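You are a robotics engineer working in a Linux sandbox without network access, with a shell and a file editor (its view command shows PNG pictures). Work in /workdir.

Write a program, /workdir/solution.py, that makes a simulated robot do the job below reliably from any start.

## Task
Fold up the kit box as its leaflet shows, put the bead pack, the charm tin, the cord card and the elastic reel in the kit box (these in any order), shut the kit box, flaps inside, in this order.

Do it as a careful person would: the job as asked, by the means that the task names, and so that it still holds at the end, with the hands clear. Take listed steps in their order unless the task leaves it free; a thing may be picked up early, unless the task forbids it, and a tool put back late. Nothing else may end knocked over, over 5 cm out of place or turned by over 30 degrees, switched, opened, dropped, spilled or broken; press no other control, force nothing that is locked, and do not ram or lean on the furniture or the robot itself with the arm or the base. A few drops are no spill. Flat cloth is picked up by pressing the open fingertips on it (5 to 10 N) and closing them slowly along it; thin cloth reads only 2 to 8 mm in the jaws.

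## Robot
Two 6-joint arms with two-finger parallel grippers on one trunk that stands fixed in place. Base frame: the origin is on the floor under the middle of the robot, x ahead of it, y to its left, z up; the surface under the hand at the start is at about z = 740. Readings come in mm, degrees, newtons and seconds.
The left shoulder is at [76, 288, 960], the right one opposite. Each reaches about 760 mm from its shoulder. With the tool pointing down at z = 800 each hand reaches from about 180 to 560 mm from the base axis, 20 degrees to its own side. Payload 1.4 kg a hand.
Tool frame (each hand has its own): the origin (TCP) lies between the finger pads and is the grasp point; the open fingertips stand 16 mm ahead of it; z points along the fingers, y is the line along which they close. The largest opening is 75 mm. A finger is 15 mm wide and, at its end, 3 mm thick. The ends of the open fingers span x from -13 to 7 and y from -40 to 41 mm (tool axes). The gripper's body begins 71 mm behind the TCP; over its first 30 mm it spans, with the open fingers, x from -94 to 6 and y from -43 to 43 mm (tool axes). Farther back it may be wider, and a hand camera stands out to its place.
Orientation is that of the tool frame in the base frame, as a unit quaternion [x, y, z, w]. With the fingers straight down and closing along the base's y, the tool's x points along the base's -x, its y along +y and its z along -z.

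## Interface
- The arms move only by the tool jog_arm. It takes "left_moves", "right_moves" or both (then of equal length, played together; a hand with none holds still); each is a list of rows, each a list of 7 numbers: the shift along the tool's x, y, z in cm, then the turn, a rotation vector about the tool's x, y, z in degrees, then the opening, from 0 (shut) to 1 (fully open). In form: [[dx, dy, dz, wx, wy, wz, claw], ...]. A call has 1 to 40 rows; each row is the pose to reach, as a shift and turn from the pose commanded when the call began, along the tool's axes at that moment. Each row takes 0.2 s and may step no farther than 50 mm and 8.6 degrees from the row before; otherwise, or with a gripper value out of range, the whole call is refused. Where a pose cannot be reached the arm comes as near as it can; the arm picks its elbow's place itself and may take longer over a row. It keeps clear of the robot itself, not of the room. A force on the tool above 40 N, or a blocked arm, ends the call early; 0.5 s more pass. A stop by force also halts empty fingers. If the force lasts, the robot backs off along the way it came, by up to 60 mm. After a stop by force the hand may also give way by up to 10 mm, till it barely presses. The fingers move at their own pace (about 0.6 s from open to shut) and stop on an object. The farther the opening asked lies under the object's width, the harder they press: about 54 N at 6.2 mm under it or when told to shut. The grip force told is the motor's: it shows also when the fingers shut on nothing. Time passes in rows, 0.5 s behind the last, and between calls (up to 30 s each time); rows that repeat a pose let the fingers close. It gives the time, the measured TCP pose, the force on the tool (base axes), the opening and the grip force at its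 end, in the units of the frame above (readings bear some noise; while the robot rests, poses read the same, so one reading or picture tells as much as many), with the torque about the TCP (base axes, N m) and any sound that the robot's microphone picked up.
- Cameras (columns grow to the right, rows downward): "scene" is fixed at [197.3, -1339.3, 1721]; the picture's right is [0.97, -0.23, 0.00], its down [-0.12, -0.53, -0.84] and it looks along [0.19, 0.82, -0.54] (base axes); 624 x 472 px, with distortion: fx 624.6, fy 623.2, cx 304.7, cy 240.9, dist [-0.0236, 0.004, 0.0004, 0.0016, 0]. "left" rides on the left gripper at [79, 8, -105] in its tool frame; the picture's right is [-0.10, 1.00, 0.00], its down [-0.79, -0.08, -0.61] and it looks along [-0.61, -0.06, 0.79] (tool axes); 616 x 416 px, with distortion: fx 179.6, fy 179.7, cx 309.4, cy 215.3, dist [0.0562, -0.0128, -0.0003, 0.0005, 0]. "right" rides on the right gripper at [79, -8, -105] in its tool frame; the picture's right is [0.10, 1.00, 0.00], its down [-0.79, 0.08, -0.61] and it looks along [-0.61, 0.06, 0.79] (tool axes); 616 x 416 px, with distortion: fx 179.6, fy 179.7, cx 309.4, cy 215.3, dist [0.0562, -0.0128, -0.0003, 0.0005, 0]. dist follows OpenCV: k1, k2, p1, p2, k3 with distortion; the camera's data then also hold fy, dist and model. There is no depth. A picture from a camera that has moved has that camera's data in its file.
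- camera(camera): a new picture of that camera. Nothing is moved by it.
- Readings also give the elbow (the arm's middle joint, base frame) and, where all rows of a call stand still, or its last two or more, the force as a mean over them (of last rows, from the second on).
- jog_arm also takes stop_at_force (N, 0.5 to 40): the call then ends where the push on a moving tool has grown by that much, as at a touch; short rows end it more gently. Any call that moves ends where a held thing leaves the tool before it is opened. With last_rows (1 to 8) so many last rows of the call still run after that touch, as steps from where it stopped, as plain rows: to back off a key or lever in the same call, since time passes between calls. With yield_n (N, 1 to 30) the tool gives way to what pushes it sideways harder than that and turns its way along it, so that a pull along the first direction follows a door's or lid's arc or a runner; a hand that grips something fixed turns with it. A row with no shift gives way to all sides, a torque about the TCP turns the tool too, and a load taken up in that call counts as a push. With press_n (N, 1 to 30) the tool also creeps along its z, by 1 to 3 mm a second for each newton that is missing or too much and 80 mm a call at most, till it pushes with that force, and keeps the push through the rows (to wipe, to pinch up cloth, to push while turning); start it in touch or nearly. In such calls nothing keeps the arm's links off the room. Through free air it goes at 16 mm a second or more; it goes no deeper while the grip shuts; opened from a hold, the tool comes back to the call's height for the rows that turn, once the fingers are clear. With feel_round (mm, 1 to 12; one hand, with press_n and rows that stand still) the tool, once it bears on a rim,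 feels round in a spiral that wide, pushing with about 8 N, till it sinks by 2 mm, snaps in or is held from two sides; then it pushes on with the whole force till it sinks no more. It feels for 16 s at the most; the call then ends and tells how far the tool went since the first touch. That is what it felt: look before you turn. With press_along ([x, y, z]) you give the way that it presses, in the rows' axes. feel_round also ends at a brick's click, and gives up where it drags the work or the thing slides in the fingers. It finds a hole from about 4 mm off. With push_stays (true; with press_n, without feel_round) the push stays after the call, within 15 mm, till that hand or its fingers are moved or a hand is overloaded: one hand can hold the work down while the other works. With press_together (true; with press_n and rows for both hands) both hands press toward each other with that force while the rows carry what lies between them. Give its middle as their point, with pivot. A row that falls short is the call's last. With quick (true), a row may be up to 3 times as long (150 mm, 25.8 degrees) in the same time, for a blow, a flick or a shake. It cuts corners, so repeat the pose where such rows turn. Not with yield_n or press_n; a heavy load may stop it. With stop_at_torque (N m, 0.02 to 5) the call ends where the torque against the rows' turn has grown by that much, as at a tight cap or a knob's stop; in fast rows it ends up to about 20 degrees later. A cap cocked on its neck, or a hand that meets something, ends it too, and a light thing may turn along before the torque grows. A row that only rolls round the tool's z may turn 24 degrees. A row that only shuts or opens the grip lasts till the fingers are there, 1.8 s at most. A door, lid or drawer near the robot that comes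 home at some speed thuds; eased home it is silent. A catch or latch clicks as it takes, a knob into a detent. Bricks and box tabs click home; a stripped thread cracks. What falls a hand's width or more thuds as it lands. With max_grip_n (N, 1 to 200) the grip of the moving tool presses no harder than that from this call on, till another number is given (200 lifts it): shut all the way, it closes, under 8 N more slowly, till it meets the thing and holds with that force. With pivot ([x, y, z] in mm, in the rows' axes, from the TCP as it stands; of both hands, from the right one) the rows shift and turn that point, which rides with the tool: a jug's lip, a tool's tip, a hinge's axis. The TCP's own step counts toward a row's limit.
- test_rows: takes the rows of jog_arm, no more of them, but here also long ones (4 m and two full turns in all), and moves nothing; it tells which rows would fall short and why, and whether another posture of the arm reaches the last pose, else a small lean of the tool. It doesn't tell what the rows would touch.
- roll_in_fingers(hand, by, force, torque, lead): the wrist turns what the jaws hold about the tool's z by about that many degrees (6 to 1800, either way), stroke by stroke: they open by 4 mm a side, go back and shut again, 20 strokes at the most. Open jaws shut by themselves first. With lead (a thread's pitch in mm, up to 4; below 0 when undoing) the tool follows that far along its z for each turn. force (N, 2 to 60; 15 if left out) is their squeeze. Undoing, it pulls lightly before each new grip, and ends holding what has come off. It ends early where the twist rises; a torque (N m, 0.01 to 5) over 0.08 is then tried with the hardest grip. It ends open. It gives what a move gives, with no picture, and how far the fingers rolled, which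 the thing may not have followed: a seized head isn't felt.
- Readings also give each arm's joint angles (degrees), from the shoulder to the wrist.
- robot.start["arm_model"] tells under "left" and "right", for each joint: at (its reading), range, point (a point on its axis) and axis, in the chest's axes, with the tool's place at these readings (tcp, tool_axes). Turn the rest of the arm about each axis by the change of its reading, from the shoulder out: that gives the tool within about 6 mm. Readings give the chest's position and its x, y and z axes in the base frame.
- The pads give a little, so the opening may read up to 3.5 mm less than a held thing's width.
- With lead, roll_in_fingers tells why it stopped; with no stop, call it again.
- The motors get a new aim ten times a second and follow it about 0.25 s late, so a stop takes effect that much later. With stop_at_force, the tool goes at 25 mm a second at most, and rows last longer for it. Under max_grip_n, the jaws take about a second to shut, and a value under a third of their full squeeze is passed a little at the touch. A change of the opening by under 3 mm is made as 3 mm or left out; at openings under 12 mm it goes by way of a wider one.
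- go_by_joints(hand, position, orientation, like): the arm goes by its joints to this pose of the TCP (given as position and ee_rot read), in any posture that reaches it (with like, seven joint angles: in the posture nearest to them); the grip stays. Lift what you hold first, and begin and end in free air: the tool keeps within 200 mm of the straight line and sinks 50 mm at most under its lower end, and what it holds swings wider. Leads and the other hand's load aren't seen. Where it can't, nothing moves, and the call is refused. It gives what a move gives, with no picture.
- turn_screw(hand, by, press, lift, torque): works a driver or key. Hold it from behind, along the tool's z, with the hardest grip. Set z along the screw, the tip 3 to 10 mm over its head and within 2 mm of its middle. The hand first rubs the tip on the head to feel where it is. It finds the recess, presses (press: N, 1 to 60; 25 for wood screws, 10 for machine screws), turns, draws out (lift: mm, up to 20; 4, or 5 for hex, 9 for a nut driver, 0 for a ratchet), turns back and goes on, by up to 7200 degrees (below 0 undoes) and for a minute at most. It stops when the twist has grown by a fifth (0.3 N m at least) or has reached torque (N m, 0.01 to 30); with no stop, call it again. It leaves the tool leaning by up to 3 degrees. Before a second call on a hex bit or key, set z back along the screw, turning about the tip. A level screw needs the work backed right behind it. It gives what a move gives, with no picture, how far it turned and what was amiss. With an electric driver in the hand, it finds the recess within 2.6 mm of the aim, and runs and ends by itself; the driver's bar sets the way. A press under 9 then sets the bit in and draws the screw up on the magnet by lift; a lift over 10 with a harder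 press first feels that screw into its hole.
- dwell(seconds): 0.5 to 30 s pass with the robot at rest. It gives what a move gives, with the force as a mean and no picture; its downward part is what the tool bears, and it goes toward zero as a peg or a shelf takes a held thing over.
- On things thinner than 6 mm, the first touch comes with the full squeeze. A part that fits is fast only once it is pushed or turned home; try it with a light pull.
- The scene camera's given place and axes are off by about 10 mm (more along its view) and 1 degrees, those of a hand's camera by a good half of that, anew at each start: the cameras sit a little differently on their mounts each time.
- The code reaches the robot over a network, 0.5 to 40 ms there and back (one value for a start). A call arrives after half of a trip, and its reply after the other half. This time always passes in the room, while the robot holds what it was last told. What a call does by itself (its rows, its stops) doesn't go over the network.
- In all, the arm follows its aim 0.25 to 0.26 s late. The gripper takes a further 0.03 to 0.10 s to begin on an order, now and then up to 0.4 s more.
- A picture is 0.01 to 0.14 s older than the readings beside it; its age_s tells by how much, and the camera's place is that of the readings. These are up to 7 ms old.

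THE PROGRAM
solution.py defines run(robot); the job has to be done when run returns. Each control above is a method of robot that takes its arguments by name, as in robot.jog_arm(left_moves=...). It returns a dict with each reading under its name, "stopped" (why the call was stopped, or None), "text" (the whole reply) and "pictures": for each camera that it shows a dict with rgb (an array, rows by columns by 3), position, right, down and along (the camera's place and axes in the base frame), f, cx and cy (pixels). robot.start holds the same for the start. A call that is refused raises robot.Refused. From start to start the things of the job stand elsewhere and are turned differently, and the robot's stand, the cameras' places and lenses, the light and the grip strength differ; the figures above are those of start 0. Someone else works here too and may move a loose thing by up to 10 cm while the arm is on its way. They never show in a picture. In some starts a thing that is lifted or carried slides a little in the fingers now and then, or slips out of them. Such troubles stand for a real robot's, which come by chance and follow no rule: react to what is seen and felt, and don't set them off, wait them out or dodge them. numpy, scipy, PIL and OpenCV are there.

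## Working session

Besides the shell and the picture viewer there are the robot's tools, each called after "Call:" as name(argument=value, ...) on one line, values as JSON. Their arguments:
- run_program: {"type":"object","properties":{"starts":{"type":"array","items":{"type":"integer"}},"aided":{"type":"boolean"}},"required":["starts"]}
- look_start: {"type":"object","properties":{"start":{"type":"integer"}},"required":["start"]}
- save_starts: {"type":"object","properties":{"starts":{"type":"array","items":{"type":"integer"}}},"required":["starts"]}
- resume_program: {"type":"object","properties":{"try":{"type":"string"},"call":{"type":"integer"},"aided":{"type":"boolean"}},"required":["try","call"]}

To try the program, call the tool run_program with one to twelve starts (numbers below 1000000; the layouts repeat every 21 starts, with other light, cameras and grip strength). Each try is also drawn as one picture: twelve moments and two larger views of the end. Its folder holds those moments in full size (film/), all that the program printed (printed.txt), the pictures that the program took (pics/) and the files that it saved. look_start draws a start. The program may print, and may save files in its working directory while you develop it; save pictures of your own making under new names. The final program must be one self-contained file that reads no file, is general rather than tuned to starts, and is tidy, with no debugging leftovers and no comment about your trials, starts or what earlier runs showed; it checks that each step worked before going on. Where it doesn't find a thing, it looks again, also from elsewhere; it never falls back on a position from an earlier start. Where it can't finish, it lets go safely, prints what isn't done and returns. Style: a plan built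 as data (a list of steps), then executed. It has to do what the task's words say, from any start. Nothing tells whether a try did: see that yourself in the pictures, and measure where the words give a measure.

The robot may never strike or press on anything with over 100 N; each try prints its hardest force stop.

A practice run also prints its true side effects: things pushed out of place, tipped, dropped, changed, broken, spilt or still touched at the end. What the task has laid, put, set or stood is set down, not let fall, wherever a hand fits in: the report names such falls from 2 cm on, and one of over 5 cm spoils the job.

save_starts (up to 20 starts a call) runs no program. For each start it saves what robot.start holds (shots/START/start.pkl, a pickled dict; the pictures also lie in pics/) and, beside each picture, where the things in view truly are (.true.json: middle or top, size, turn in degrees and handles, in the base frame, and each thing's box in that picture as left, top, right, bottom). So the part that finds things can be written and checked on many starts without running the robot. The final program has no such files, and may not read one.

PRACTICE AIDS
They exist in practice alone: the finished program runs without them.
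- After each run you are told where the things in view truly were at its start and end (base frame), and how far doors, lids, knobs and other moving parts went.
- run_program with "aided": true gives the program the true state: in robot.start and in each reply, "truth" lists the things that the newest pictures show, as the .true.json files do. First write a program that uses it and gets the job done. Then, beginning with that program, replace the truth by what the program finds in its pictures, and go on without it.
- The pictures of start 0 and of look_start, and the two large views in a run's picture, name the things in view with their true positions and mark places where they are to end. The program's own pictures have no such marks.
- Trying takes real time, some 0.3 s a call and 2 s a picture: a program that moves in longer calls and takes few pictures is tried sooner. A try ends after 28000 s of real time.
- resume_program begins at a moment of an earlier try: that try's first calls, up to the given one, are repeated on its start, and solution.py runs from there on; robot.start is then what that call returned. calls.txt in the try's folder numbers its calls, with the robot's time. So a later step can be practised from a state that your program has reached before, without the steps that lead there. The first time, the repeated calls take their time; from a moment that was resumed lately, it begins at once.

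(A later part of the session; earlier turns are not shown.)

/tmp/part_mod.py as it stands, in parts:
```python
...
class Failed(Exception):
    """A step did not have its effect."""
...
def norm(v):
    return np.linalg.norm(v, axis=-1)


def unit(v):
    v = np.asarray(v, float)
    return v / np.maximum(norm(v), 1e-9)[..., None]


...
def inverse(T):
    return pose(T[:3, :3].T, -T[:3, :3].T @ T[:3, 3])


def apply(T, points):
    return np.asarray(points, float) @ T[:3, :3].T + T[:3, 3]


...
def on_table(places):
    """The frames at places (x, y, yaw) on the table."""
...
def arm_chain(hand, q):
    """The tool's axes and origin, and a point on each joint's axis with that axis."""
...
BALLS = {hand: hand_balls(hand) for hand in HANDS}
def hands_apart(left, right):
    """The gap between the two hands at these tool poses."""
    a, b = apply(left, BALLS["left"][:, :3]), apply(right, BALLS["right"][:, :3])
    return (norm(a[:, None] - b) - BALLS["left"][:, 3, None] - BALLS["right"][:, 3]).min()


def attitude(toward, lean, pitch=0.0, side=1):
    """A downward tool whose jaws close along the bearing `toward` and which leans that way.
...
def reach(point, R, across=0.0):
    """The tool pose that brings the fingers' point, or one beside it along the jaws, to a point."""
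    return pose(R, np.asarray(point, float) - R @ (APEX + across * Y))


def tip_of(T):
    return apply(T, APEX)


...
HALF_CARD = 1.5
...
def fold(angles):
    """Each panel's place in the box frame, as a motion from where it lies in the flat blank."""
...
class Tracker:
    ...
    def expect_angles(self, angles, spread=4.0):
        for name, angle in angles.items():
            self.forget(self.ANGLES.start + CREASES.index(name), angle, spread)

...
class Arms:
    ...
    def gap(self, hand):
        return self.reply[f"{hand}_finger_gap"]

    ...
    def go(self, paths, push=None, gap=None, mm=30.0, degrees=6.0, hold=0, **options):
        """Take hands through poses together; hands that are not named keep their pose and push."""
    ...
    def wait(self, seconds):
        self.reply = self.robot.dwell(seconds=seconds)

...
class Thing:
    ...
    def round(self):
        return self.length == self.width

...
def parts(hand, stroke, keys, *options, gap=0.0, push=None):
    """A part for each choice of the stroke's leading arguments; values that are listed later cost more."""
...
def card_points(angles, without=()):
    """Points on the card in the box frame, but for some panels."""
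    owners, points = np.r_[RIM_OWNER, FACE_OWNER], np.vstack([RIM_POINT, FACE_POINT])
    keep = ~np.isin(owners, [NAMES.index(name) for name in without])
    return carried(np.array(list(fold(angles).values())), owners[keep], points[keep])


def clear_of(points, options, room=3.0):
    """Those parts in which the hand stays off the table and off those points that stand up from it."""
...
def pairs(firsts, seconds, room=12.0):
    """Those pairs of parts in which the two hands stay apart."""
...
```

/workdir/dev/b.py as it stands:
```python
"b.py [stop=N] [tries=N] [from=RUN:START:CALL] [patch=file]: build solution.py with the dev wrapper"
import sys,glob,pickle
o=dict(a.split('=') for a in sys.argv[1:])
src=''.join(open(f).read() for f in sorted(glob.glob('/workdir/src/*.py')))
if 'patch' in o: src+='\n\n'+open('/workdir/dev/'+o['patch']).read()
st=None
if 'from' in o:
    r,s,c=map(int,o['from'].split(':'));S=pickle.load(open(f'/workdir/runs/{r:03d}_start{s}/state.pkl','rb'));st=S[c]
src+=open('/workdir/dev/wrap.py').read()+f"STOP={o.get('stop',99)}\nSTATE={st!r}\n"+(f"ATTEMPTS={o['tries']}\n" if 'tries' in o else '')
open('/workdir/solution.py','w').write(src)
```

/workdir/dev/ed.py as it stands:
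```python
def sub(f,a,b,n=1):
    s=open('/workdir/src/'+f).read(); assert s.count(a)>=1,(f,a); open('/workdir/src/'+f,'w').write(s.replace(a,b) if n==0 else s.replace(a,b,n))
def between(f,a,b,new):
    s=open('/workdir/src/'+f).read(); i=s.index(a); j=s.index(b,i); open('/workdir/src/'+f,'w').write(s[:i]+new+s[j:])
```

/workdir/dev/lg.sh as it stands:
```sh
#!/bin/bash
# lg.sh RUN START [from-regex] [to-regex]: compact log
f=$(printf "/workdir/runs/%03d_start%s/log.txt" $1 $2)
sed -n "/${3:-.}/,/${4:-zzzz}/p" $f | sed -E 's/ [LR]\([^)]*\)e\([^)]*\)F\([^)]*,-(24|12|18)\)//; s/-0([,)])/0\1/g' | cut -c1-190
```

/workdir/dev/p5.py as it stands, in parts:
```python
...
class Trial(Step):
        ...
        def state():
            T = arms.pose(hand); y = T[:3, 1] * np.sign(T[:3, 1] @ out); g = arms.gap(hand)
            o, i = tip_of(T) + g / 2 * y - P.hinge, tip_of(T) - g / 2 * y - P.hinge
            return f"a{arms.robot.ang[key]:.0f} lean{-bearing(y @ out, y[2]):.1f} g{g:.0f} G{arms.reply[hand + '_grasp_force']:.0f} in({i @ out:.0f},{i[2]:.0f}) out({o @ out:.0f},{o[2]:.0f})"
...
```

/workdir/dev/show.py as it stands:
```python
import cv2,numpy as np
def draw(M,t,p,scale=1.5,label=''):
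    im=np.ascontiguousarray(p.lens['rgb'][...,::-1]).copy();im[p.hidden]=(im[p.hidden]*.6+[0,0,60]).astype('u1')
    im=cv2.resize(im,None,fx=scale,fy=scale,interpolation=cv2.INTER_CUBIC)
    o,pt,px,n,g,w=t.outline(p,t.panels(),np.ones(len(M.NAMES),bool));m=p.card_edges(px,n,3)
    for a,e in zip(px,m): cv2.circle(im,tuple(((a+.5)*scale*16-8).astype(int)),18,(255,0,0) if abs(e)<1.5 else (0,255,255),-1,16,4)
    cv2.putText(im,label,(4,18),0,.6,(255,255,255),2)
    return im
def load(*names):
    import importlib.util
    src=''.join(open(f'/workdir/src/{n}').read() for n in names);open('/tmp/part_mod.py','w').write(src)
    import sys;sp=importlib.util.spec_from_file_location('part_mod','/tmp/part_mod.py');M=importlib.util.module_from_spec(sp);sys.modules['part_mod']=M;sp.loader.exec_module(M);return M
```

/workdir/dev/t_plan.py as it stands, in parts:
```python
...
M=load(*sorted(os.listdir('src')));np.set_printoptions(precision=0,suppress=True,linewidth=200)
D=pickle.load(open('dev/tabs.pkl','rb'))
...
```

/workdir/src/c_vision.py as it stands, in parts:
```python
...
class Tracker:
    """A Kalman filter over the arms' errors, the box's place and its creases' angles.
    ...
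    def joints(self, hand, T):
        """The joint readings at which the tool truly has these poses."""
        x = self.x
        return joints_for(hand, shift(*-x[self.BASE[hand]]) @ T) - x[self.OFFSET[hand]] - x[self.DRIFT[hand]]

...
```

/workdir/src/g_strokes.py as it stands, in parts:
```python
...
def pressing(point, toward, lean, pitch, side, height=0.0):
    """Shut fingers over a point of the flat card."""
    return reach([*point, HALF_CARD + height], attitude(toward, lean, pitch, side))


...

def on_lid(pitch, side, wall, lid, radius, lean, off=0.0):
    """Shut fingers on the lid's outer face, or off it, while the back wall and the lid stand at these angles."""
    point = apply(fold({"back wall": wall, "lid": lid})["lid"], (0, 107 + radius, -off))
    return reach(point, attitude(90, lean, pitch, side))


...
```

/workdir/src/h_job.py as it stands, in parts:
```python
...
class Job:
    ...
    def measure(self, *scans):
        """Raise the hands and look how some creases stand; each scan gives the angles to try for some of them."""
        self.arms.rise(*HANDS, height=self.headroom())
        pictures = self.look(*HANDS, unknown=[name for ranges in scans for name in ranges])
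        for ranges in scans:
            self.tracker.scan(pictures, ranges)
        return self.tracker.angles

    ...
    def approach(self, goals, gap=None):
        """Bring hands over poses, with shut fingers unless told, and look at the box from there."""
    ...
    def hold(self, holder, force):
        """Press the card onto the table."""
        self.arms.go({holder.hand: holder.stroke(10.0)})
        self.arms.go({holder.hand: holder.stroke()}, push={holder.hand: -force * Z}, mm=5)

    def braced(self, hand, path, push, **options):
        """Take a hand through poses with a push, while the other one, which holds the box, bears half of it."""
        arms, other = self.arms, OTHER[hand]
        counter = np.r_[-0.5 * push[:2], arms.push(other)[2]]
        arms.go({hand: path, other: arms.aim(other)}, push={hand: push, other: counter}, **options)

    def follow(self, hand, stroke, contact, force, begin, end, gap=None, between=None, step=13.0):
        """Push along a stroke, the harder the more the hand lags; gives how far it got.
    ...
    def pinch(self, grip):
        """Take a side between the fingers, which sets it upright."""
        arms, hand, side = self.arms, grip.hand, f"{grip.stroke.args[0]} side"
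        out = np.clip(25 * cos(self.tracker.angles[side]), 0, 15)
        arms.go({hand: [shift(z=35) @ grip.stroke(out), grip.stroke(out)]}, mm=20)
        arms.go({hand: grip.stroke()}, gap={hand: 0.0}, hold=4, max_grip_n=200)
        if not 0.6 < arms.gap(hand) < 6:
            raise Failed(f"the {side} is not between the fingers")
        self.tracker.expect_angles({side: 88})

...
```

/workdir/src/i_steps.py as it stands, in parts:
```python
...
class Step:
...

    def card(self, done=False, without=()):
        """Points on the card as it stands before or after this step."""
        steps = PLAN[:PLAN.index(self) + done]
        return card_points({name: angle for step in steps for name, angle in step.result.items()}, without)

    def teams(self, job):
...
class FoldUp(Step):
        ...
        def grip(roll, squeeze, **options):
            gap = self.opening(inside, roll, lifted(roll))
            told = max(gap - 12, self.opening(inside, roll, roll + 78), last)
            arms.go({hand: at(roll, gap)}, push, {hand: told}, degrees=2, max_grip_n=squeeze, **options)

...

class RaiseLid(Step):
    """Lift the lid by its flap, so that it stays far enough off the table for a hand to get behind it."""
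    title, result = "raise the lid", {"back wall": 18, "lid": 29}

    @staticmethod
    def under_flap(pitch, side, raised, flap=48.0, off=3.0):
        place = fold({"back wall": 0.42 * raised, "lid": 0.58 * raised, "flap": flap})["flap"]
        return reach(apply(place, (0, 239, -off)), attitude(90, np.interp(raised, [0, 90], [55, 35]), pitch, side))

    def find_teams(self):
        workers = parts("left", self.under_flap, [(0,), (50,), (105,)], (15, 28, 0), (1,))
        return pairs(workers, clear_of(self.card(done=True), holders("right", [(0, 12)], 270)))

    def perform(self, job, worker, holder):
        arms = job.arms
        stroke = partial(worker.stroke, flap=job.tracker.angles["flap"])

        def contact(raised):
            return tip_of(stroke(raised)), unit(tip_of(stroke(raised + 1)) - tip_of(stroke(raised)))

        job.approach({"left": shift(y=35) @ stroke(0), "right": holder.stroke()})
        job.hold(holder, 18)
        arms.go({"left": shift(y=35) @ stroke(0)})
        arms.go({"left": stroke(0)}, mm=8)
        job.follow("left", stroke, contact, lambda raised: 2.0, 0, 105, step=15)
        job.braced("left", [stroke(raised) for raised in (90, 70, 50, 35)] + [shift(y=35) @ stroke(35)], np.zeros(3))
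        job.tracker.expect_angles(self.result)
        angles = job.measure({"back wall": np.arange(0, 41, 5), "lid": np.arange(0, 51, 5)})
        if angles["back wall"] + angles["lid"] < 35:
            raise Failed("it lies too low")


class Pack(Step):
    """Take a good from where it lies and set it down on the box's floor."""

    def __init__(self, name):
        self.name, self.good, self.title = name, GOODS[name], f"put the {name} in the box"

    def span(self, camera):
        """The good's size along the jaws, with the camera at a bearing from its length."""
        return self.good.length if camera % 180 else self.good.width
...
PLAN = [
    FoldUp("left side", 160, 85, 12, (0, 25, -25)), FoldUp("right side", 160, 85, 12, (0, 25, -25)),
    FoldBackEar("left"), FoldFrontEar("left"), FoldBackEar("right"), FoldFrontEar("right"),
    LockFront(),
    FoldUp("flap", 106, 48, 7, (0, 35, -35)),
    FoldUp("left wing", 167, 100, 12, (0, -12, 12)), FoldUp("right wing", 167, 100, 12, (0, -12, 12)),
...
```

```bash
cd /workdir && cat > /tmp/e.py <<'EOF'
import sys; sys.path.insert(0,'/workdir/dev')
from ed import *
sub('g_strokes.py','def on_lid(','''def on_flap(pitch, side, slope, flap=52.0, out=0.0):
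    """Fingers astride the flap while the lid is lifted to a slope, which bends mostly the back wall's crease."""
    lid, flap = np.interp(slope, [0, 22, 100], [0, 10, 15]), flap - np.interp(slope, [50, 85], [0, 12])
    place = fold({"back wall": slope - lid, "lid": lid, "flap": flap})["flap"]
    return reach(apply(place, (0, 241 + out, HALF_CARD)), attitude(90, 90 - slope - flap, pitch, side))


def on_lid(''')
between('i_steps.py','class RaiseLid(Step):','class Pack(Step):','''class RaiseLid(Step):
    """Lift the lid by its flap, so that it stays far enough off the table for a hand to get behind it."""
    title, result, SLOPE = "raise the lid", {"back wall": 37, "lid": 3}, 92

    def find_teams(self):
        workers = parts("left", on_flap, [(0,), (45,), (self.SLOPE,)], (12, 0, 25), (1,), gap=34)
        upright = np.vstack([self.card(), self.card(also={"back wall": 80, "lid": 15})])
        spots = parts("right", pressing, [()], [(0, 0), (0, 15)], (270, 240, 300), (28, 15), (15, 32), (-1,), push=-13 * Z)
        return pairs(workers, clear_of(upright, spots))

    def perform(self, job, worker, holder):
        arms, hand = job.arms, worker.hand
        stroke = partial(worker.stroke, flap=job.tracker.angles["flap"])
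        begin = job.tracker.angles["back wall"] + job.tracker.angles["lid"]

        def contact(slope):
            return tip_of(stroke(slope)), unit(tip_of(stroke(slope + 2)) - tip_of(stroke(slope - 2)))

        job.approach({hand: stroke(begin, out=45), holder.hand: holder.stroke()}, gap={hand: 34})
        job.hold(holder, 14)
        arms.go({hand: stroke(begin, out=45)})
        arms.go({hand: stroke(begin)}, mm=12)
        job.grip(hand, stroke(begin), "flap")
        job.follow(hand, stroke, contact, lambda slope: 2.0, begin, self.SLOPE, step=15)
        arms.wait(5)
        job.braced(hand, [stroke(slope) for slope in (75, 60, 45)], np.zeros(3), mm=20)
        arms.go({hand: stroke(45)}, gap={hand: 40}, hold=2)
        arms.go({hand: stroke(45, out=50)})
        job.tracker.expect_angles(self.result)
        angles = job.measure({"back wall": np.arange(0, 56, 5), "lid": np.arange(0, 31, 5)})
        if angles["back wall"] + angles["lid"] < 27:
            raise Failed("it lies too low")


''')
sub('i_steps.py','''    def card(self, done=False, without=()):
        """Points on the card as it stands before or after this step."""
        steps = PLAN[:PLAN.index(self) + done]
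        return card_points({name: angle for step in steps for name, angle in step.result.items()}, without)
''','''    def card(self, done=False, without=(), also=None):
        """Points on the card as it stands before or after this step, with some creases bent otherwise."""
        angles = {name: angle for step in PLAN[:PLAN.index(self) + done] for name, angle in step.result.items()}
        return card_points({**angles, **(also or {})}, without)
''')
sub('h_job.py','''        arms.go({hand: grip.stroke()}, gap={hand: 0.0}, hold=4, max_grip_n=200)
        if not 0.6 < arms.gap(hand) < 6:
            raise Failed(f"the {side} is not between the fingers")
        self.tracker''','''        self.grip(hand, grip.stroke(), side)
        self.tracker''')
sub('h_job.py','''    def braced(self''','''    def grip(self, hand, T, name):
        """Shut the fingers on a panel."""
        self.arms.go({hand: T}, gap={hand: 0.0}, hold=4, max_grip_n=200)
        if not 0.6 < self.arms.gap(hand) < 6:
            raise Failed(f"the {name} is not between the fingers")

    def braced(self''')
sub('h_job.py','''        self.arms.go({holder.hand: holder.stroke(10.0)})
        self.arms.go({holder.hand: holder.stroke()}, push={holder.hand: -force * Z}, mm=5)
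''','''        self.arms.go({holder.hand: holder.stroke(10.0)})
        self.arms.go({holder.hand: holder.stroke()}, {holder.hand: -1.5 * Z}, mm=5)
        self.arms.go({holder.hand: holder.stroke()}, {holder.hand: -force * Z}, hold=1)
''')
EOF
python3 /tmp/e.py && cat dev/ed.py && cat dev/t_plan.py && python3 dev/b.py from=65:0:338 stop=15 tries=1
```

```text
def sub(f,a,b,n=1):
    s=open('/workdir/src/'+f).read(); assert s.count(a)>=1,(f,a); open('/workdir/src/'+f,'w').write(s.replace(a,b) if n==0 else s.replace(a,b,n))
def between(f,a,b,new):
    s=open('/workdir/src/'+f).read(); i=s.index(a); j=s.index(b,i); open('/workdir/src/'+f,'w').write(s[:i]+new+s[j:])
import sys,pickle,time,glob,os;sys.path.insert(0,'dev')
from show import *
M=load(*sorted(os.listdir('src')));np.set_printoptions(precision=0,suppress=True,linewidth=200)
D=pickle.load(open('dev/tabs.pkl','rb'))
def mkjob(s):
    j=M.Job.__new__(M.Job);j.tracker=M.Tracker.__new__(M.Tracker);j.tracker.__dict__=pickle.loads(pickle.dumps(D[s][0]));j.table=M.Table.__new__(M.Table);j.table.__dict__=pickle.loads(pickle.dumps(D[s][1]));j.planner=M.Planner(j.tracker,j.table);return j
short=lambda st:''.join(w[0] for w in st.title.split()[1:] if w not in('the','up','in','box','and')) or 'shut'
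def sim(s,verbose=False):
    j=mkjob(s);t0=time.time();out=[]
    for i,st in enumerate(M.PLAN):
        for _ in range(6):
            team,m=j.planner.choose(st.teams(j))
            if m>=M.ENOUGH: break
            grips=M.side_grips() if j.tracker.angles['left side']>55 else M.flat_grips()
            path=j.planner.route(grips,(k.teams(j) for k in M.PLAN[i:]))
            if len(path)<2: break
            g,path=j.planner.leg(grips,path);j.tracker.expect_place(path[-1]);out.append('>%d,%d,%d'%tuple(path[-1]))
        out.append(f'{short(st)}{m:.0f}' if m>=M.ENOUGH else f'**{short(st)}{m:.0f}**')
        if verbose: print(st.title,[(p.hand[0],p.stroke.args) for p in team])
        j.tracker.expect_angles(st.result)
        if isinstance(st,M.Pack): del j.table.goods[st.name]
    print(s,' '.join(out),'%.0fs'%(time.time()-t0),flush=True)
if __name__=='__main__':
    if len(sys.argv)<2:
        j=mkjob(19)
        for st in M.PLAN: t0=time.time();T=st.teams(j);print(st.title,len(T),[len({t[k] for t in T}) for k in range(len(T[0]))] if T else '','%.1f'%(time.time()-t0))
        print(len(M.flat_grips()),[M.tip_of(M.tool_at(h,M.PARK)) for h in M.HANDS])
    for s in sys.argv[1:]: sim(int(s.rstrip('v')),'v' in s)
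```

```bash
cd /workdir && python3 dev/t_plan.py 0v 10 7 2>&1 | cut -c1-230 | tail -12
```

```text
fold up the flap [('l', ('flap', 0, 14, 1))]
fold up the left wing [('l', ('left wing', 0, 14, 1))]
fold up the right wing [('l', ('right wing', 0, 14, 1))]
raise the lid [('l', (25, 1)), ('r', ((0, 0), 270, 28, 15, -1))]
put the bead pack in the box [('r', (270, 30))]
put the cord card in the box [('r', (180, 30))]
put the charm tin in the box [('r', (270, 21))]
put the elastic reel in the box [('r', (270, 21))]
shut the box [('l', (15, 1)), ('r', (20, -1))]
0 ls11 rs5 lbe11 >398,111,-81 lfe10 rbe10 rfe10 >413,126,0 lfw11 f11 lw11 >443,6,53 rw11 >413,66,0 l9 bp9 cc10 ct11 er11 shut11 17s
10 ls11 rs11 lbe11 lfe11 rbe10 >441,120,-127 rfe11 lfw10 >486,75,-7 f11 >546,15,52 lw10 rw10 >441,45,-7 l10 bp11 cc10 ct11 er10 shut11 13s
7 ls11 >467,231,-95 rs10 lbe10 >452,201,-65 lfe10 >437,156,-95 rbe9 rfe10 >527,156,-103 lfw10 >527,156,9 f11 >587,156,69 lw10 rw10 >467,141,1 l10 bp9 cc10 ct10 er11 shut11 19s
```

Call:
resume_program(try="065_start0", call=338, aided=true)

```text
start 0: the program ran to its end; ended at 635 s after 98 calls; force stops 0; side effects: none; picture: runs/066_start0/film.png
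truly, at the start (base frame, mm): kit box middle [427.0, 132.0, 741.0], turned -103.0 degrees; bead pack middle [616.0, -187.0, 754.0], turned 91.0 degrees; kit box inside top [428.0, 132.0, 743.0], turned -103.0 degrees; charm tin middle [546.0, -188.0, 754.0], turned 91.0 degrees; cord card middle [471.0, -190.0, 754.0], turned 91.0 degrees; elastic reel middle [396.0, -191.0, 754.0], turned 91.0 degrees; kit box right front ear middle [315.0, 37.0, 741.0], turned to -0.0 degrees (shut 90.0, open 0.0); kit box front wall middle [343.0, 151.0, 741.0], turned to -0.0 degrees (shut 90.0, open 0.0); kit box wall top middle [319.0, 157.0, 741.0], turned to -0.0 degrees (shut 90.0, open 0.0); kit box inner wall middle [295.0, 162.0, 741.0], turned to 0.0 degrees (shut 90.0, open 0.0); kit box right side middle [401.0, 17.0, 741.0], turned to 0.0 degrees (shut 90.0, open 0.0); kit box right back ear middle [484.0, -1.0, 741.0], turned to 0.0 degrees (shut 90.0, open 0.0); kit box back wall middle [510.0, 114.0, 741.0], turned to -0.0 degrees (shut 90.0, open 0.0); kit box left front ear middle [367.0, 267.0, 741.0], turned to -0.0 degrees (shut 90.0, open 0.0); kit box left side middle [453.0, 248.0, 741.0], turned to 0.0 degrees (shut 90.0, open 0.0); kit box left back ear middle [536.0, 229.0, 741.0], turned to 0.0 degrees (shut 90.0, open 0.0)
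truly, at the end (base frame, mm): kit box middle [434.0, 41.0, 741.0], turned -5.0 degrees; bead pack middle [391.0, 74.0, 751.0], turned 175.0 degrees; kit box inside top [434.0, 43.0, 743.0], turned -5.0 degrees; charm tin middle [384.0, 22.0, 751.0], turned 87.0 degrees; cord card middle [480.0, 58.0, 751.0], turned -4.0 degrees; elastic reel middle [475.0, 19.0, 759.0], turned 89.0 degrees; kit box wall top middle [428.0, -20.0, 785.0], turned to 81.0 degrees (shut 90.0, open 0.0); kit box inner wall middle [429.0, -16.0, 764.0], turned to 97.9 degrees (shut 90.0, open 0.0); kit box front wall middle [428.0, -23.0, 763.0], turned to 89.4 degrees (shut 90.0, open 0.0); kit box right side middle [531.0, 32.0, 763.0], turned to 88.6 degrees (shut 90.0, open 0.0); kit box right back ear middle [512.0, 95.0, 763.0], turned to 89.7 degrees (shut 90.0, open 0.0); kit box lid flap middle [451.0, 229.0, 859.0], turned to 56.9 degrees (shut 90.0, open 0.0); kit box left lid wing middle [356.0, 185.0, 819.0], turned to 96.6 degrees (shut 90.0, open 0.0); kit box back wall middle [441.0, 122.0, 755.0], turned to 38.1 degrees (shut 90.0, open 0.0); kit box left side middle [337.0, 50.0, 763.0], turned to 88.8 degrees (shut 90.0, open 0.0); kit box left back ear middle [367.0, 109.0, 763.0], turned to 88.5 degrees (shut 90.0, open 0.0)
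truly, parts that move: kit box right front ear turns from 90 (shut) to 0 (open) degrees: -0 at the start, -0 to 114 on the way, 89.5 at the end; kit box front wall turns from 90 (shut) to 0 (open) degrees: -0 at the start, -0 to 91.3 on the way, 89.4 at the end; kit box wall top turns from 90 (shut) to 0 (open) degrees: -0 at the start, -0 to 92 on the way, 81 at the end; kit box inner wall turns from 90 (shut) to 0 (open) degrees: 0 at the start, 0 to 108.8 on the way, 97.9 at the end; kit box right side turns from 90 (shut) to 0 (open) degrees: 0 at the start, 0 to 91.9 on the way, 88.6 at the end; kit box right back ear turns from 90 (shut) to 0 (open) degrees: 0 at the start, 0 to 90 on the way, 89.7 at the end; kit box back wall turns from 90 (shut) to 0 (open) degrees: -0 at the start, -0.2 to 78.2 on the way, 38.1 at the end; kit box left front ear turns from 90 (shut) to 0 (open) degrees: -0 at the start, -0 to 106 on the way, 89.5 at the end
```

```bash
cd /workdir; dev/lg.sh 66 0 | cut -c1-170
```

```text
== 10 raise the lid @338 493s real 0s
   slide 562,29,55 -> 442,44,-5 of 442,44,-5 [('left', 90, 10, 30)]
339 approach/rise L(94,182,101)e(0,0,-2)g75
340 approach/travel L(-97,11,106)e(0,1,3)g48 R(-387,-26,152)e(-3,-1,1)
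   look@341 ok n1 fit174,209 place(561,27,56) off(3,0,0;-0.4)
342 carry/pinch L(-95,10,22)e(2,0,3)g48
343 pinch/grip L(-95,10,20)e(2,0,1)g2G54 box(4,0,1;1;t1)
344 make_read/carry L(-92,200,20)e(-1,3,-1)g2G54 box(-56,110,0;-60;t0)
345 make_read/carry L(-100,11,19)e(-3,1,0)g2G54 box(-4,-2,0;0;t0)
346 make_read/carry L(-99,11,19)e(-3,1,0)g24 box(-4,-2,0;0;t0)
347 make_read/rise L(-98,12,104)e(1,1,0)g24 box(-4,-2,0;0;t0)
   look@348 ok n1 fit115,162 place(441,46,-4) off(-3,-4,0;-0.2)
   team@348 [('l', [25, 1]), ('r', [[0, 0], 270, 28, 15, -1])] margin 10
349 approach/travel L(-1,257,103)e(-1,-1,-1)g34 R(-2,1,102)e(-2,1,-2)
   look@351 ok n2 fit158,232 place(440,47,-4) off(2,-1,0;0.1)
352 p1755/hold R(-2,0,12)e(-2,0,1)
353 p1755/hold R(-5,-2,3)e(-5,-2,2)F(0,0,-2)
354 p1755/hold R(-1,-3,6)e(-1,-3,5)F(0,0,-14)
355 p1756 L(0,257,53)e(0,-2,0)g34 R(-1,-3,6)e(-1,-3,4)F(0,0,-14)
356 p1757 L(0,233,14)e(0,-1,-1)g34 R(-1,-3,6)e(-1,-3,4)F(0,0,-14)
357 p1758/grip L(0,232,14)e(0,-1,-2)g2G54 R(-1,-3,6)e(-1,-3,4)F(0,0,-14)
358 p1759/follow L(0,223,55)e(0,-2,2)F(0,0,2)g2G54 R(-1,-2,6)e(-1,-2,5)F(0,0,-14) bw=9 lid=7 flap=55
359 p1759/follow L(0,204,94)e(0,-2,1)F(0,-1,1)g2G54 R(-1,-2,6)e(-1,-2,5)F(0,0,-14) bw=19 lid=13
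360 p1759/follow L(1,173,130)e(1,-3,1)F(0,-1,1)g2G54 R(-1,-2,6)e(-1,-2,5)F(0,0,-14) bw=35 LS=89 lbe=83
361 p1759/follow L(0,136,155)e(0,-2,0)F(0,-1,1)g2G54 R(0,-2,6)e(0,-2,5)F(0,0,-14) bw=50 lbe=86 flap=52
362 p1759/follow L(-1,98,169)e(-1,1,0)F(0,-1,1)g2G55 R(0,-2,6)e(0,-2,5)F(0,0,-14) bw=65 lbe=87 lid=11 flap=49
363 p1759/follow L(-3,67,175)e(-3,10,3)F(0,-1,0)g2G54 R(0,-4,5)e(0,-4,4)F(0,1,-14) bw=78 lid=7 !! the right forearm leant on something, up to 13 N
364 p1760/wait L(-3,67,175)e(-3,9,3)F(0,-1,0)g2G54 R(0,-4,5)e(0,-4,4)F(0,1,-14) !! the right forearm leant on something, up to 12 N
365 p1761 L(-1,182,124)e(-1,2,-1)g2G54 R(0,-4,5)e(0,-4,4)F(0,0,-14) bw=39 lid=2 flap=60 !! the right forearm leant on something, up to 10 N
366 p1762 L(-2,182,123)e(-2,2,-1)g40 R(0,-4,5)e(0,-4,4)F(0,0,-14) flap=57
367 p1763 L(-2,172,174)e(-2,1,1)g40 R(0,-4,5)e(0,-4,4)F(0,0,-14)
368 measure/rise L(-2,171,193)e(0,-1,0)g40 R(1,-4,190)e(0,0,-3) box(-2,-4,-1;1;t0)
   look@370 ok n2 fit60,79 place(439,43,-4) off(-1,-1,-1;0.8)
   scanned bw=35(39) lid=5(0)
== 11 put the bead pack in the box @370 547s real 313s
   team@370 [('r', [270, 30])] margin 9
371 take/travel L(-110,249,149)e(0,-1,1)g40 R(196,-219,94)e(-1,-6,-1)g74
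   spot bead pack 622,-186,92 true 625,-182,92
373 p1841/take R(199,-218,44)e(-1,-2,2)g74
   spot bead pack 618,-185,92 true 625,-182,92
375 p1841/take R(196,-217,34)e(0,-2,4)g74
376 p1841/take R(196,-217,34)e(0,-2,4)g74
377 p1841/take R(195,-217,9)e(-2,-2,0)g74
378 p1841/take R(194,-218,5)e(-3,-3,-5)g58G15
379 p1841/take R(196,-217,66)e(0,-3,-1)g58G16
380 p1843/travel R(-41,24,66)e(1,-3,-2)g58G15
   look@381 ok n1 fit83,118 place(436,41,-4) off(2,2,0;0.1)
382 p1846 R(-41,25,57)e(1,-2,2)g58G15
383 p1847 R(-43,26,9)e(-1,-2,-2)g58G15
384 p1848 R(-44,24,4)e(-2,-4,-3)F(0,0,-2)g58G15
385 p1851 R(-44,23,2)e(0,-1,-2)g67
386 p1852/rise R(-44,24,98)e(0,1,-2)g67
== 12 put the cord card in the box @386 569s real 436s
   team@386 [('r', [180, 30])] margin 10
387 take/rise R(-44,24,99)e(0,0,-1)g67
388 take/travel L(-110,252,149)e(-2,0,1)g40 R(59,-225,94)e(3,1,0)g75
   spot cord card 479,-191,92 true 477,-189,92
390 p1841/take R(59,-227,42)e(-1,0,1)g75
   spot cord card 480,-191,92 true 477,-189,92
392 p1841/take R(58,-229,28)e(-2,-2,-1)g75
393 p1841/take R(58,-229,27)e(-2,-2,-3)g56
394 p1841/take R(59,-229,8)e(-1,-2,-1)g56
395 p1841/take R(58,-229,7)e(-2,-2,-3)g32G14
396 p1841/take R(61,-229,69)e(1,-2,2)g32G15
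397 p1843/travel R(46,25,67)e(3,-1,0)g32G15
   look@398 ok n1 fit69,118 place(437,43,-4) off(-1,-2,0;-0.4)
399 p1846 R(46,25,59)e(2,-1,3)g32G15
400 p1847 R(44,23,13)e(1,-3,1)g32G15
401 p1848 R(43,22,7)e(-1,-4,0)F(0,0,-2)g32G15
402 p1851 R(41,18,5)e(-1,-4,-2)g41
403 p1852/rise R(40,16,97)e(-2,-2,-3)g41
== 13 put the charm tin in the box @403 592s real 548s
   team@403 [('r', [270, 21])] margin 11
404 take/rise R(40,17,101)e(1,1,1)g41
405 take/travel L(-110,251,150)e(-3,0,1)g40 R(130,-224,84)e(-2,-3,-11)g75
   spot charm tin 555,-188,0 true 554,-184,92
407 p1841/take R(133,-224,40)e(0,-1,-1)g75
   spot charm tin 554,-188,0 true 554,-184,92
409 p1841/take R(132,-224,29)e(0,-1,-1)g75
410 p1841/take R(132,-224,27)e(0,-1,-3)g67
411 p1841/take R(131,-224,10)e(-1,-1,0)g67
412 p1841/take R(129,-224,5)e(-3,-1,-5)g42G11
413 p1841/take R(131,-225,62)e(-1,-2,-5)g42G12
414 p1843/travel R(-48,-26,58)e(-6,-6,-9)g42G12
   look@415 ok n1 fit154,189 place(436,41,-4) off(1,2,0;0.6)
416 p1846 R(-43,-21,51)e(-1,-1,-4)g42G11
417 p1847 R(-44,-23,8)e(-2,-3,-4)g42G12
418 p1848 R(-44,-24,4)e(-2,-4,-3)F(0,0,-2)g42G12
419 p1851 R(-44,-26,2)e(0,-2,-2)g51
420 p1852/rise R(-45,-26,99)e(0,-1,-1)g51
== 14 put the elastic reel in the box @420 615s real 663s
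   team@420 [('r', [270, 21])] margin 11
421 take/travel L(-112,252,150)e(-3,0,1)g40 R(-16,-236,96)e(1,-1,2)g75
   spot elastic reel 405,-194,0 true 401,-191,92
423 p1841/take R(-12,-236,41)e(1,1,0)g75
   spot elastic reel 407,-196,0 true 401,-191,92
425 p1841/take R(-10,-238,29)e(1,0,-1)g75
426 p1841/take R(-10,-238,28)e(1,0,-1)g70
427 p1841/take R(-12,-239,9)e(-1,0,0)g70
428 p1841/take R(-13,-239,6)e(-2,-1,-3)g45G12
429 p1841/take R(-10,-239,68)e(1,0,0)g45G12
430 p1843/travel R(42,-23,67)e(0,-3,0)g45G11
   look@431 ok n1 fit143,176 place(437,40,-4) off(-1,1,0;-0.2)
432 p1846 R(43,-20,55)e(1,0,0)g45G12
433 p1847 R(44,-20,19)e(2,0,8)g45G12
434 p1848 R(44,-21,12)e(2,-1,5)F(0,0,-2)g45G11
435 p1851 R(46,-22,16)e(2,-1,4)g54
436 p1852/rise R(43,-25,94)e(-3,-3,-6)g54
== 15 shut the box @436 635s real 756s
== end @436 635s real 756s {'rfe': 89.5, 'fw': 89.4, 'wt': 81.0, 'iw': 97.9, 'RS': 88.6, 'rbe': 89.7, 'bw': 38.1, 'lfe': 89.5, 'LS': 88.8, 'lbe': 88.5, 'lw': 96.6, 'rw': 
```

View /workdir/runs/066_start0/film.png

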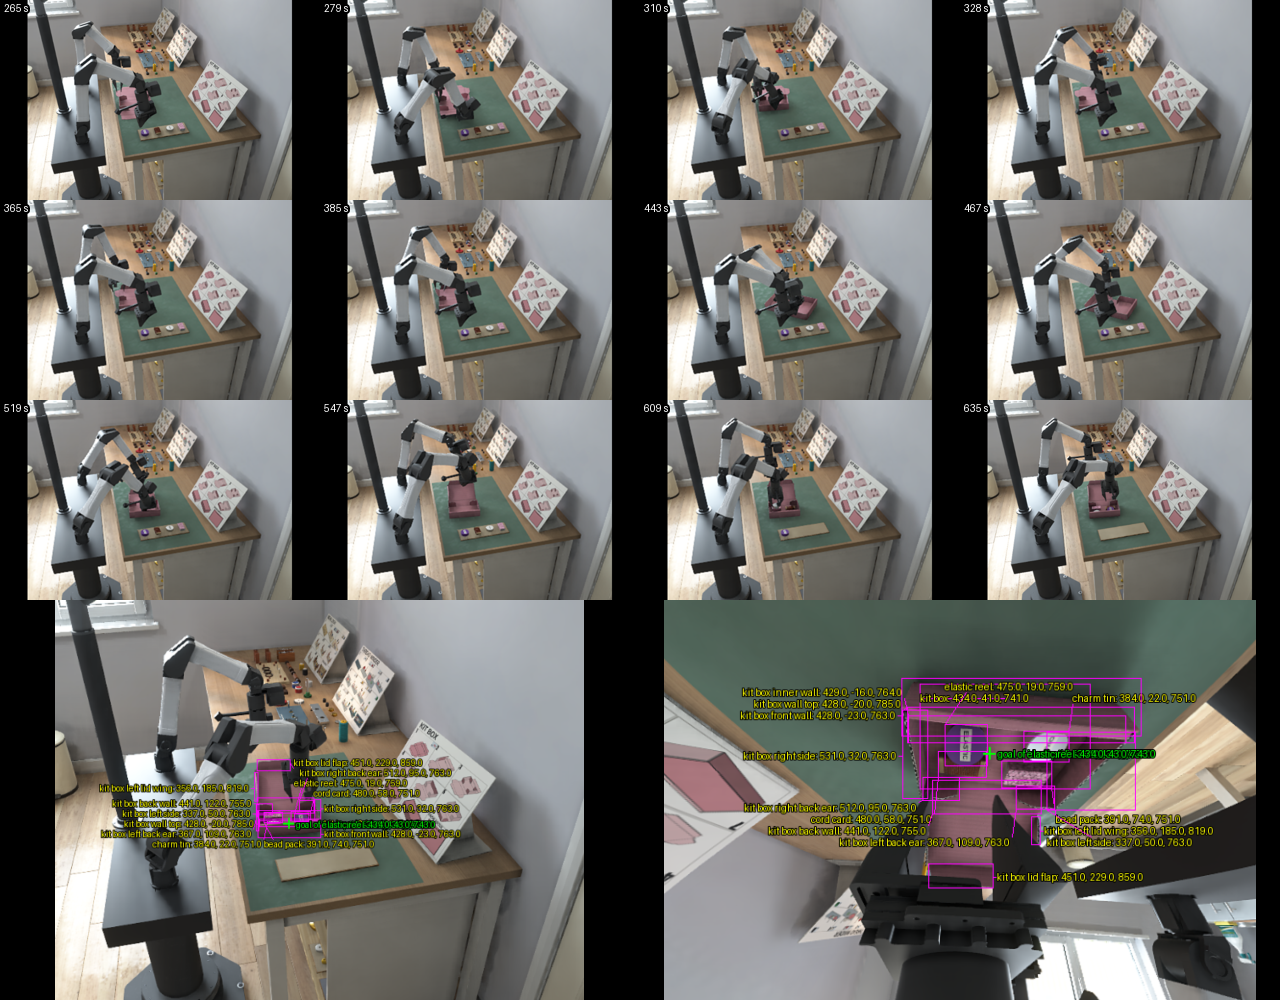

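```bash
cd /workdir && grep -l "leant" runs/0[56]*/log.txt; grep -h "leant" runs/0[56]*/log.txt | sed -E 's/^([0-9]+ [^ ]+).*!!/\1/' | cut -c1-140 | head -20; python3 dev/b.py from=66:0:436 tries=1
```

```text
runs/066_start0/log.txt
363 p1759/follow the right forearm leant on something, up to 13 N
364 p1760/wait the right forearm leant on something, up to 12 N
365 p1761 the right forearm leant on something, up to 10 N
```

Call:
resume_program(try="066_start0", call=436, aided=true)

```text
start 0: the program ran to its end; ended at 637 s after 1 calls; force stops 0; side effects: none; picture: runs/067_start0/film.png
truly, at the start (base frame, mm): kit box middle [427.0, 132.0, 741.0], turned -103.0 degrees; bead pack middle [616.0, -187.0, 754.0], turned 91.0 degrees; kit box inside top [428.0, 132.0, 743.0], turned -103.0 degrees; charm tin middle [546.0, -188.0, 754.0], turned 91.0 degrees; cord card middle [471.0, -190.0, 754.0], turned 91.0 degrees; elastic reel middle [396.0, -191.0, 754.0], turned 91.0 degrees; kit box right front ear middle [315.0, 37.0, 741.0], turned to -0.0 degrees (shut 90.0, open 0.0); kit box front wall middle [343.0, 151.0, 741.0], turned to -0.0 degrees (shut 90.0, open 0.0); kit box wall top middle [319.0, 157.0, 741.0], turned to -0.0 degrees (shut 90.0, open 0.0); kit box inner wall middle [295.0, 162.0, 741.0], turned to 0.0 degrees (shut 90.0, open 0.0); kit box right side middle [401.0, 17.0, 741.0], turned to 0.0 degrees (shut 90.0, open 0.0); kit box right back ear middle [484.0, -1.0, 741.0], turned to 0.0 degrees (shut 90.0, open 0.0); kit box back wall middle [510.0, 114.0, 741.0], turned to -0.0 degrees (shut 90.0, open 0.0); kit box left front ear middle [367.0, 267.0, 741.0], turned to -0.0 degrees (shut 90.0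, open 0.0); kit box left side middle [453.0, 248.0, 741.0], turned to 0.0 degrees (shut 90.0, open 0.0); kit box left back ear middle [536.0, 229.0, 741.0], turned to 0.0 degrees (shut 90.0, open 0.0)
truly, at the end (base frame, mm): kit box middle [434.0, 41.0, 741.0], turned -5.0 degrees; bead pack middle [391.0, 74.0, 751.0], turned 175.0 degrees; kit box inside top [434.0, 43.0, 743.0], turned -5.0 degrees; charm tin middle [384.0, 22.0, 751.0], turned 87.0 degrees; cord card middle [480.0, 58.0, 751.0], turned -4.0 degrees; elastic reel middle [475.0, 19.0, 759.0], turned 89.0 degrees; kit box wall top middle [428.0, -20.0, 785.0], turned to 81.0 degrees (shut 90.0, open 0.0); kit box right front ear middle [498.0, -26.0, 764.0], turned to 89.5 degrees (shut 90.0, open 0.0); kit box inner wall middle [429.0, -16.0, 764.0], turned to 97.9 degrees (shut 90.0, open 0.0); kit box front wall middle [428.0, -23.0, 763.0], turned to 89.4 degrees (shut 90.0, open 0.0); kit box right side middle [531.0, 32.0, 763.0], turned to 88.6 degrees (shut 90.0, open 0.0); kit box right back ear middle [512.0, 95.0, 763.0], turned to 89.7 degrees (shut 90.0, open 0.0); kit box lid flap middle [451.0, 229.0, 859.0], turned to 56.9 degrees (shut 90.0, open 0.0); kit box left lid wing middle [356.0, 185.0, 819.0], turned to 96.6 degrees (shut 90.0, open 0.0); kit box back wall middle [441.0, 122.0, 755.0], turned to 38.1 degrees (shut 90.0, open 0.0); kit box left side middle [337.0, 50.0, 763.0], turned to 88.8 degrees (shut 90.0, open 0.0)
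truly, parts that move: kit box right front ear turns from 90 (shut) to 0 (open) degrees: -0 at the start, -0 to 89.5 on the way, 89.5 at the end; kit box front wall turns from 90 (shut) to 0 (open) degrees: -0 at the start, -0 to 89.4 on the way, 89.4 at the end; kit box wall top turns from 90 (shut) to 0 (open) degrees: -0 at the start, -0 to 81 on the way, 81 at the end; kit box inner wall turns from 90 (shut) to 0 (open) degrees: 0 at the start, 0 to 97.9 on the way, 97.9 at the end; kit box right side turns from 90 (shut) to 0 (open) degrees: 0 at the start, 0 to 88.6 on the way, 88.6 at the end; kit box right back ear turns from 90 (shut) to 0 (open) degrees: 0 at the start, 0 to 89.8 on the way, 89.7 at the end; kit box back wall turns from 90 (shut) to 0 (open) degrees: -0 at the start, -0 to 78.2 on the way, 38.1 at the end; kit box left front ear turns from 90 (shut) to 0 (open) degrees: -0 at the start, -0 to -0 on the way, -0 at the end
shut the box: the right hand cannot reach
Giving up: the right hand cannot reach. Not done: shut the box.
 "solution.py", line 775, in go
    self.run({h: self.tracker.joints(h, np.array(poses)) for h, poses in rows.
```

```bash
cd /workdir && dev/lg.sh 67 0 | cut -c1-170; cat > /tmp/a.py <<'EOF'
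import sys,pickle;sys.path.insert(0,'/workdir/dev')
import os;os.chdir('/workdir')
from t_plan import *
S=pickle.loads(pickle.load(open('runs/067_start0/state.pkl','rb'))[436])
for h in M.HANDS: print(h,S['arm'][h]['target'])
EOF
python3 /tmp/a.py
```

```text
== 15 shut the box @436 635s real 0s
   team@436 [('l', [15, 1]), ('r', [20, -1])] margin 11
   FAILED the right hand cannot reach
437 let_go L(-112,254,150)e(-1,0,0)g75 R(44,-24,95)e(0,0,1)g75
   FAILED the right hand cannot reach
   FAILED the right hand cannot reach
Traceback (most recent call last):
  File "solution.py", line 2111, in run
    real_run(spy)
    ~~~~~~~~^^^^^
  File "solution.py", line 1941, in run
    job.arms.rise(*HANDS, height=job.headroom() + 40)
    ~~~~~~~~~~~~~^^^^^^^^^^^^^^^^^^^^^^^^^^^^^^^^^^^^
  File "solution.py", line 850, in rise
    self.go(paths, gap=gap)
    ~~~~~~~^^^^^^^^^^^^^^^^
  File "solution.py", line 775, in go
    self.run({h: self.tracker.joints(h, np.array(poses)) for h, poses in rows.items()}, push, gap, hold, **options)
    ~~~~~~~~^^^^^^^^^^^^^^^^^^^^^^^^^^^^^^^^^^^^^^^^^^^^^^^^^^^^^^^^^^^^^^^^^^^^^^^^^^^^^^^^^^^^^^^^^^^^^^^^^^^^^^^
  File "solution.py", line 781, in run
    raise Failed(f"the {hand} hand cannot reach")
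<run_path>.Failed: the right hand cannot reach

== end @437 637s real 2s {'rfe': 89.5, 'fw': 89.4, 'wt': 81.0, 'iw': 97.9, 'RS': 88.6, 'rbe': 89.7, 'bw': 38.1, 'lfe': 89.5, 'LS': 88.8, 'lbe': 88.5, 'lw': 96.6, 'rw': 98
left [ -0.  12. 108.  55.  90.  -0.]
right [ 34.  60.  41.  69.  74. -43.]
```

```bash
cd /workdir && cat > /tmp/a.py <<'EOF'
import sys,pickle;sys.path.insert(0,'/workdir/dev')
import os;os.chdir('/workdir')
from t_plan import *
S=pickle.loads(pickle.load(open('runs/066_start0/state.pkl','rb'))[348])
t=M.Tracker.__new__(M.Tracker);t.__dict__=S['tracker'];F=M.on_table((440,47,-4))
def links(h,T):
    q=t.joints(h,F@T);R,o,c,ax=M.arm_chain(h,q);d=(F@T)[:3,3]-o
    return M.apply(M.inverse(F),c[2:5]+d),q
for slope in (62,75,86,92):
  L=M.on_flap(25,1,slope,57);Rr=M.pressing((0,0),270,28,15,-1)
  (cl,ql),(cr,qr)=links('left',L),links('right',Rr)
  seg=np.vstack([np.linspace(cr[0],cr[1],20),np.linspace(cr[1],cr[2],8)])
  b=M.apply(L,M.BALLS['left'][:,:3]);D=M.norm(b[:,None]-seg)-M.BALLS['left'][:,3,None];i,j=np.unravel_index(D.argmin(),D.shape)
  segl=np.vstack([np.linspace(cl[0],cl[1],20),np.linspace(cl[1],cl[2],8)]);E=M.norm(segl[:,None]-seg)
  print(slope,'hands',round(M.hands_apart(L,Rr)),'ball',M.BALLS['left'][i],'to right link',j,round(D.min()),'link-link',round(E.min()),np.unravel_index(E.argmin(),E.shape),cl.ravel(),cr.ravel())
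EOF
python3 /tmp/a.py; sed -n '/def tool/,/def mount/p' src/c_vision.py
```

```text
62 hands 115 ball [ -44.    0. -166.   40.] to right link 19 149 link-link 194 (np.int64(27), np.int64(19)) [-281.  180.  458.  -60.   77.  392.  -39.   67.  322.] [-177. -226.  390.  -17. -106.  236.    9.  -87.  169.]
75 hands 75 ball [ -44.    0. -166.   40.] to right link 18 100 link-link 145 (np.int64(27), np.int64(18)) [-259.  149.  442.  -49.   16.  396.  -38.    9.  324.] [-177. -226.  390.  -17. -106.  236.    9.  -87.  169.]
86 hands 40 ball [ -44.    0. -166.   40.] to right link 17 54 link-link 100 (np.int64(27), np.int64(17)) [-236.  113.  416.  -38.  -41.  389.  -37.  -42.  316.] [-177. -226.  390.  -17. -106.  236.    9.  -87.  169.]
92 hands 16 ball [ -44.    0. -166.   40.] to right link 16 22 link-link 67 (np.int64(27), np.int64(16)) [-220.   86.  386.  -30.  -79.  376.  -36.  -74.  303.] [-177. -226.  390.  -17. -106.  236.    9.  -87.  169.]
    def tool(self, hand, q):
        """The tool's true pose at these joint readings."""
        x = self.x
        return shift(*x[self.BASE[hand]]) @ tool_at(hand, q + x[self.OFFSET[hand]] + x[self.DRIFT[hand]])

    def joints(self, hand, T):
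        """The joint readings at which the tool truly has these poses."""
        x = self.x
        return joints_for(hand, shift(*-x[self.BASE[hand]]) @ T) - x[self.OFFSET[hand]] - x[self.DRIFT[hand]]

    def mount(self, hand):
```

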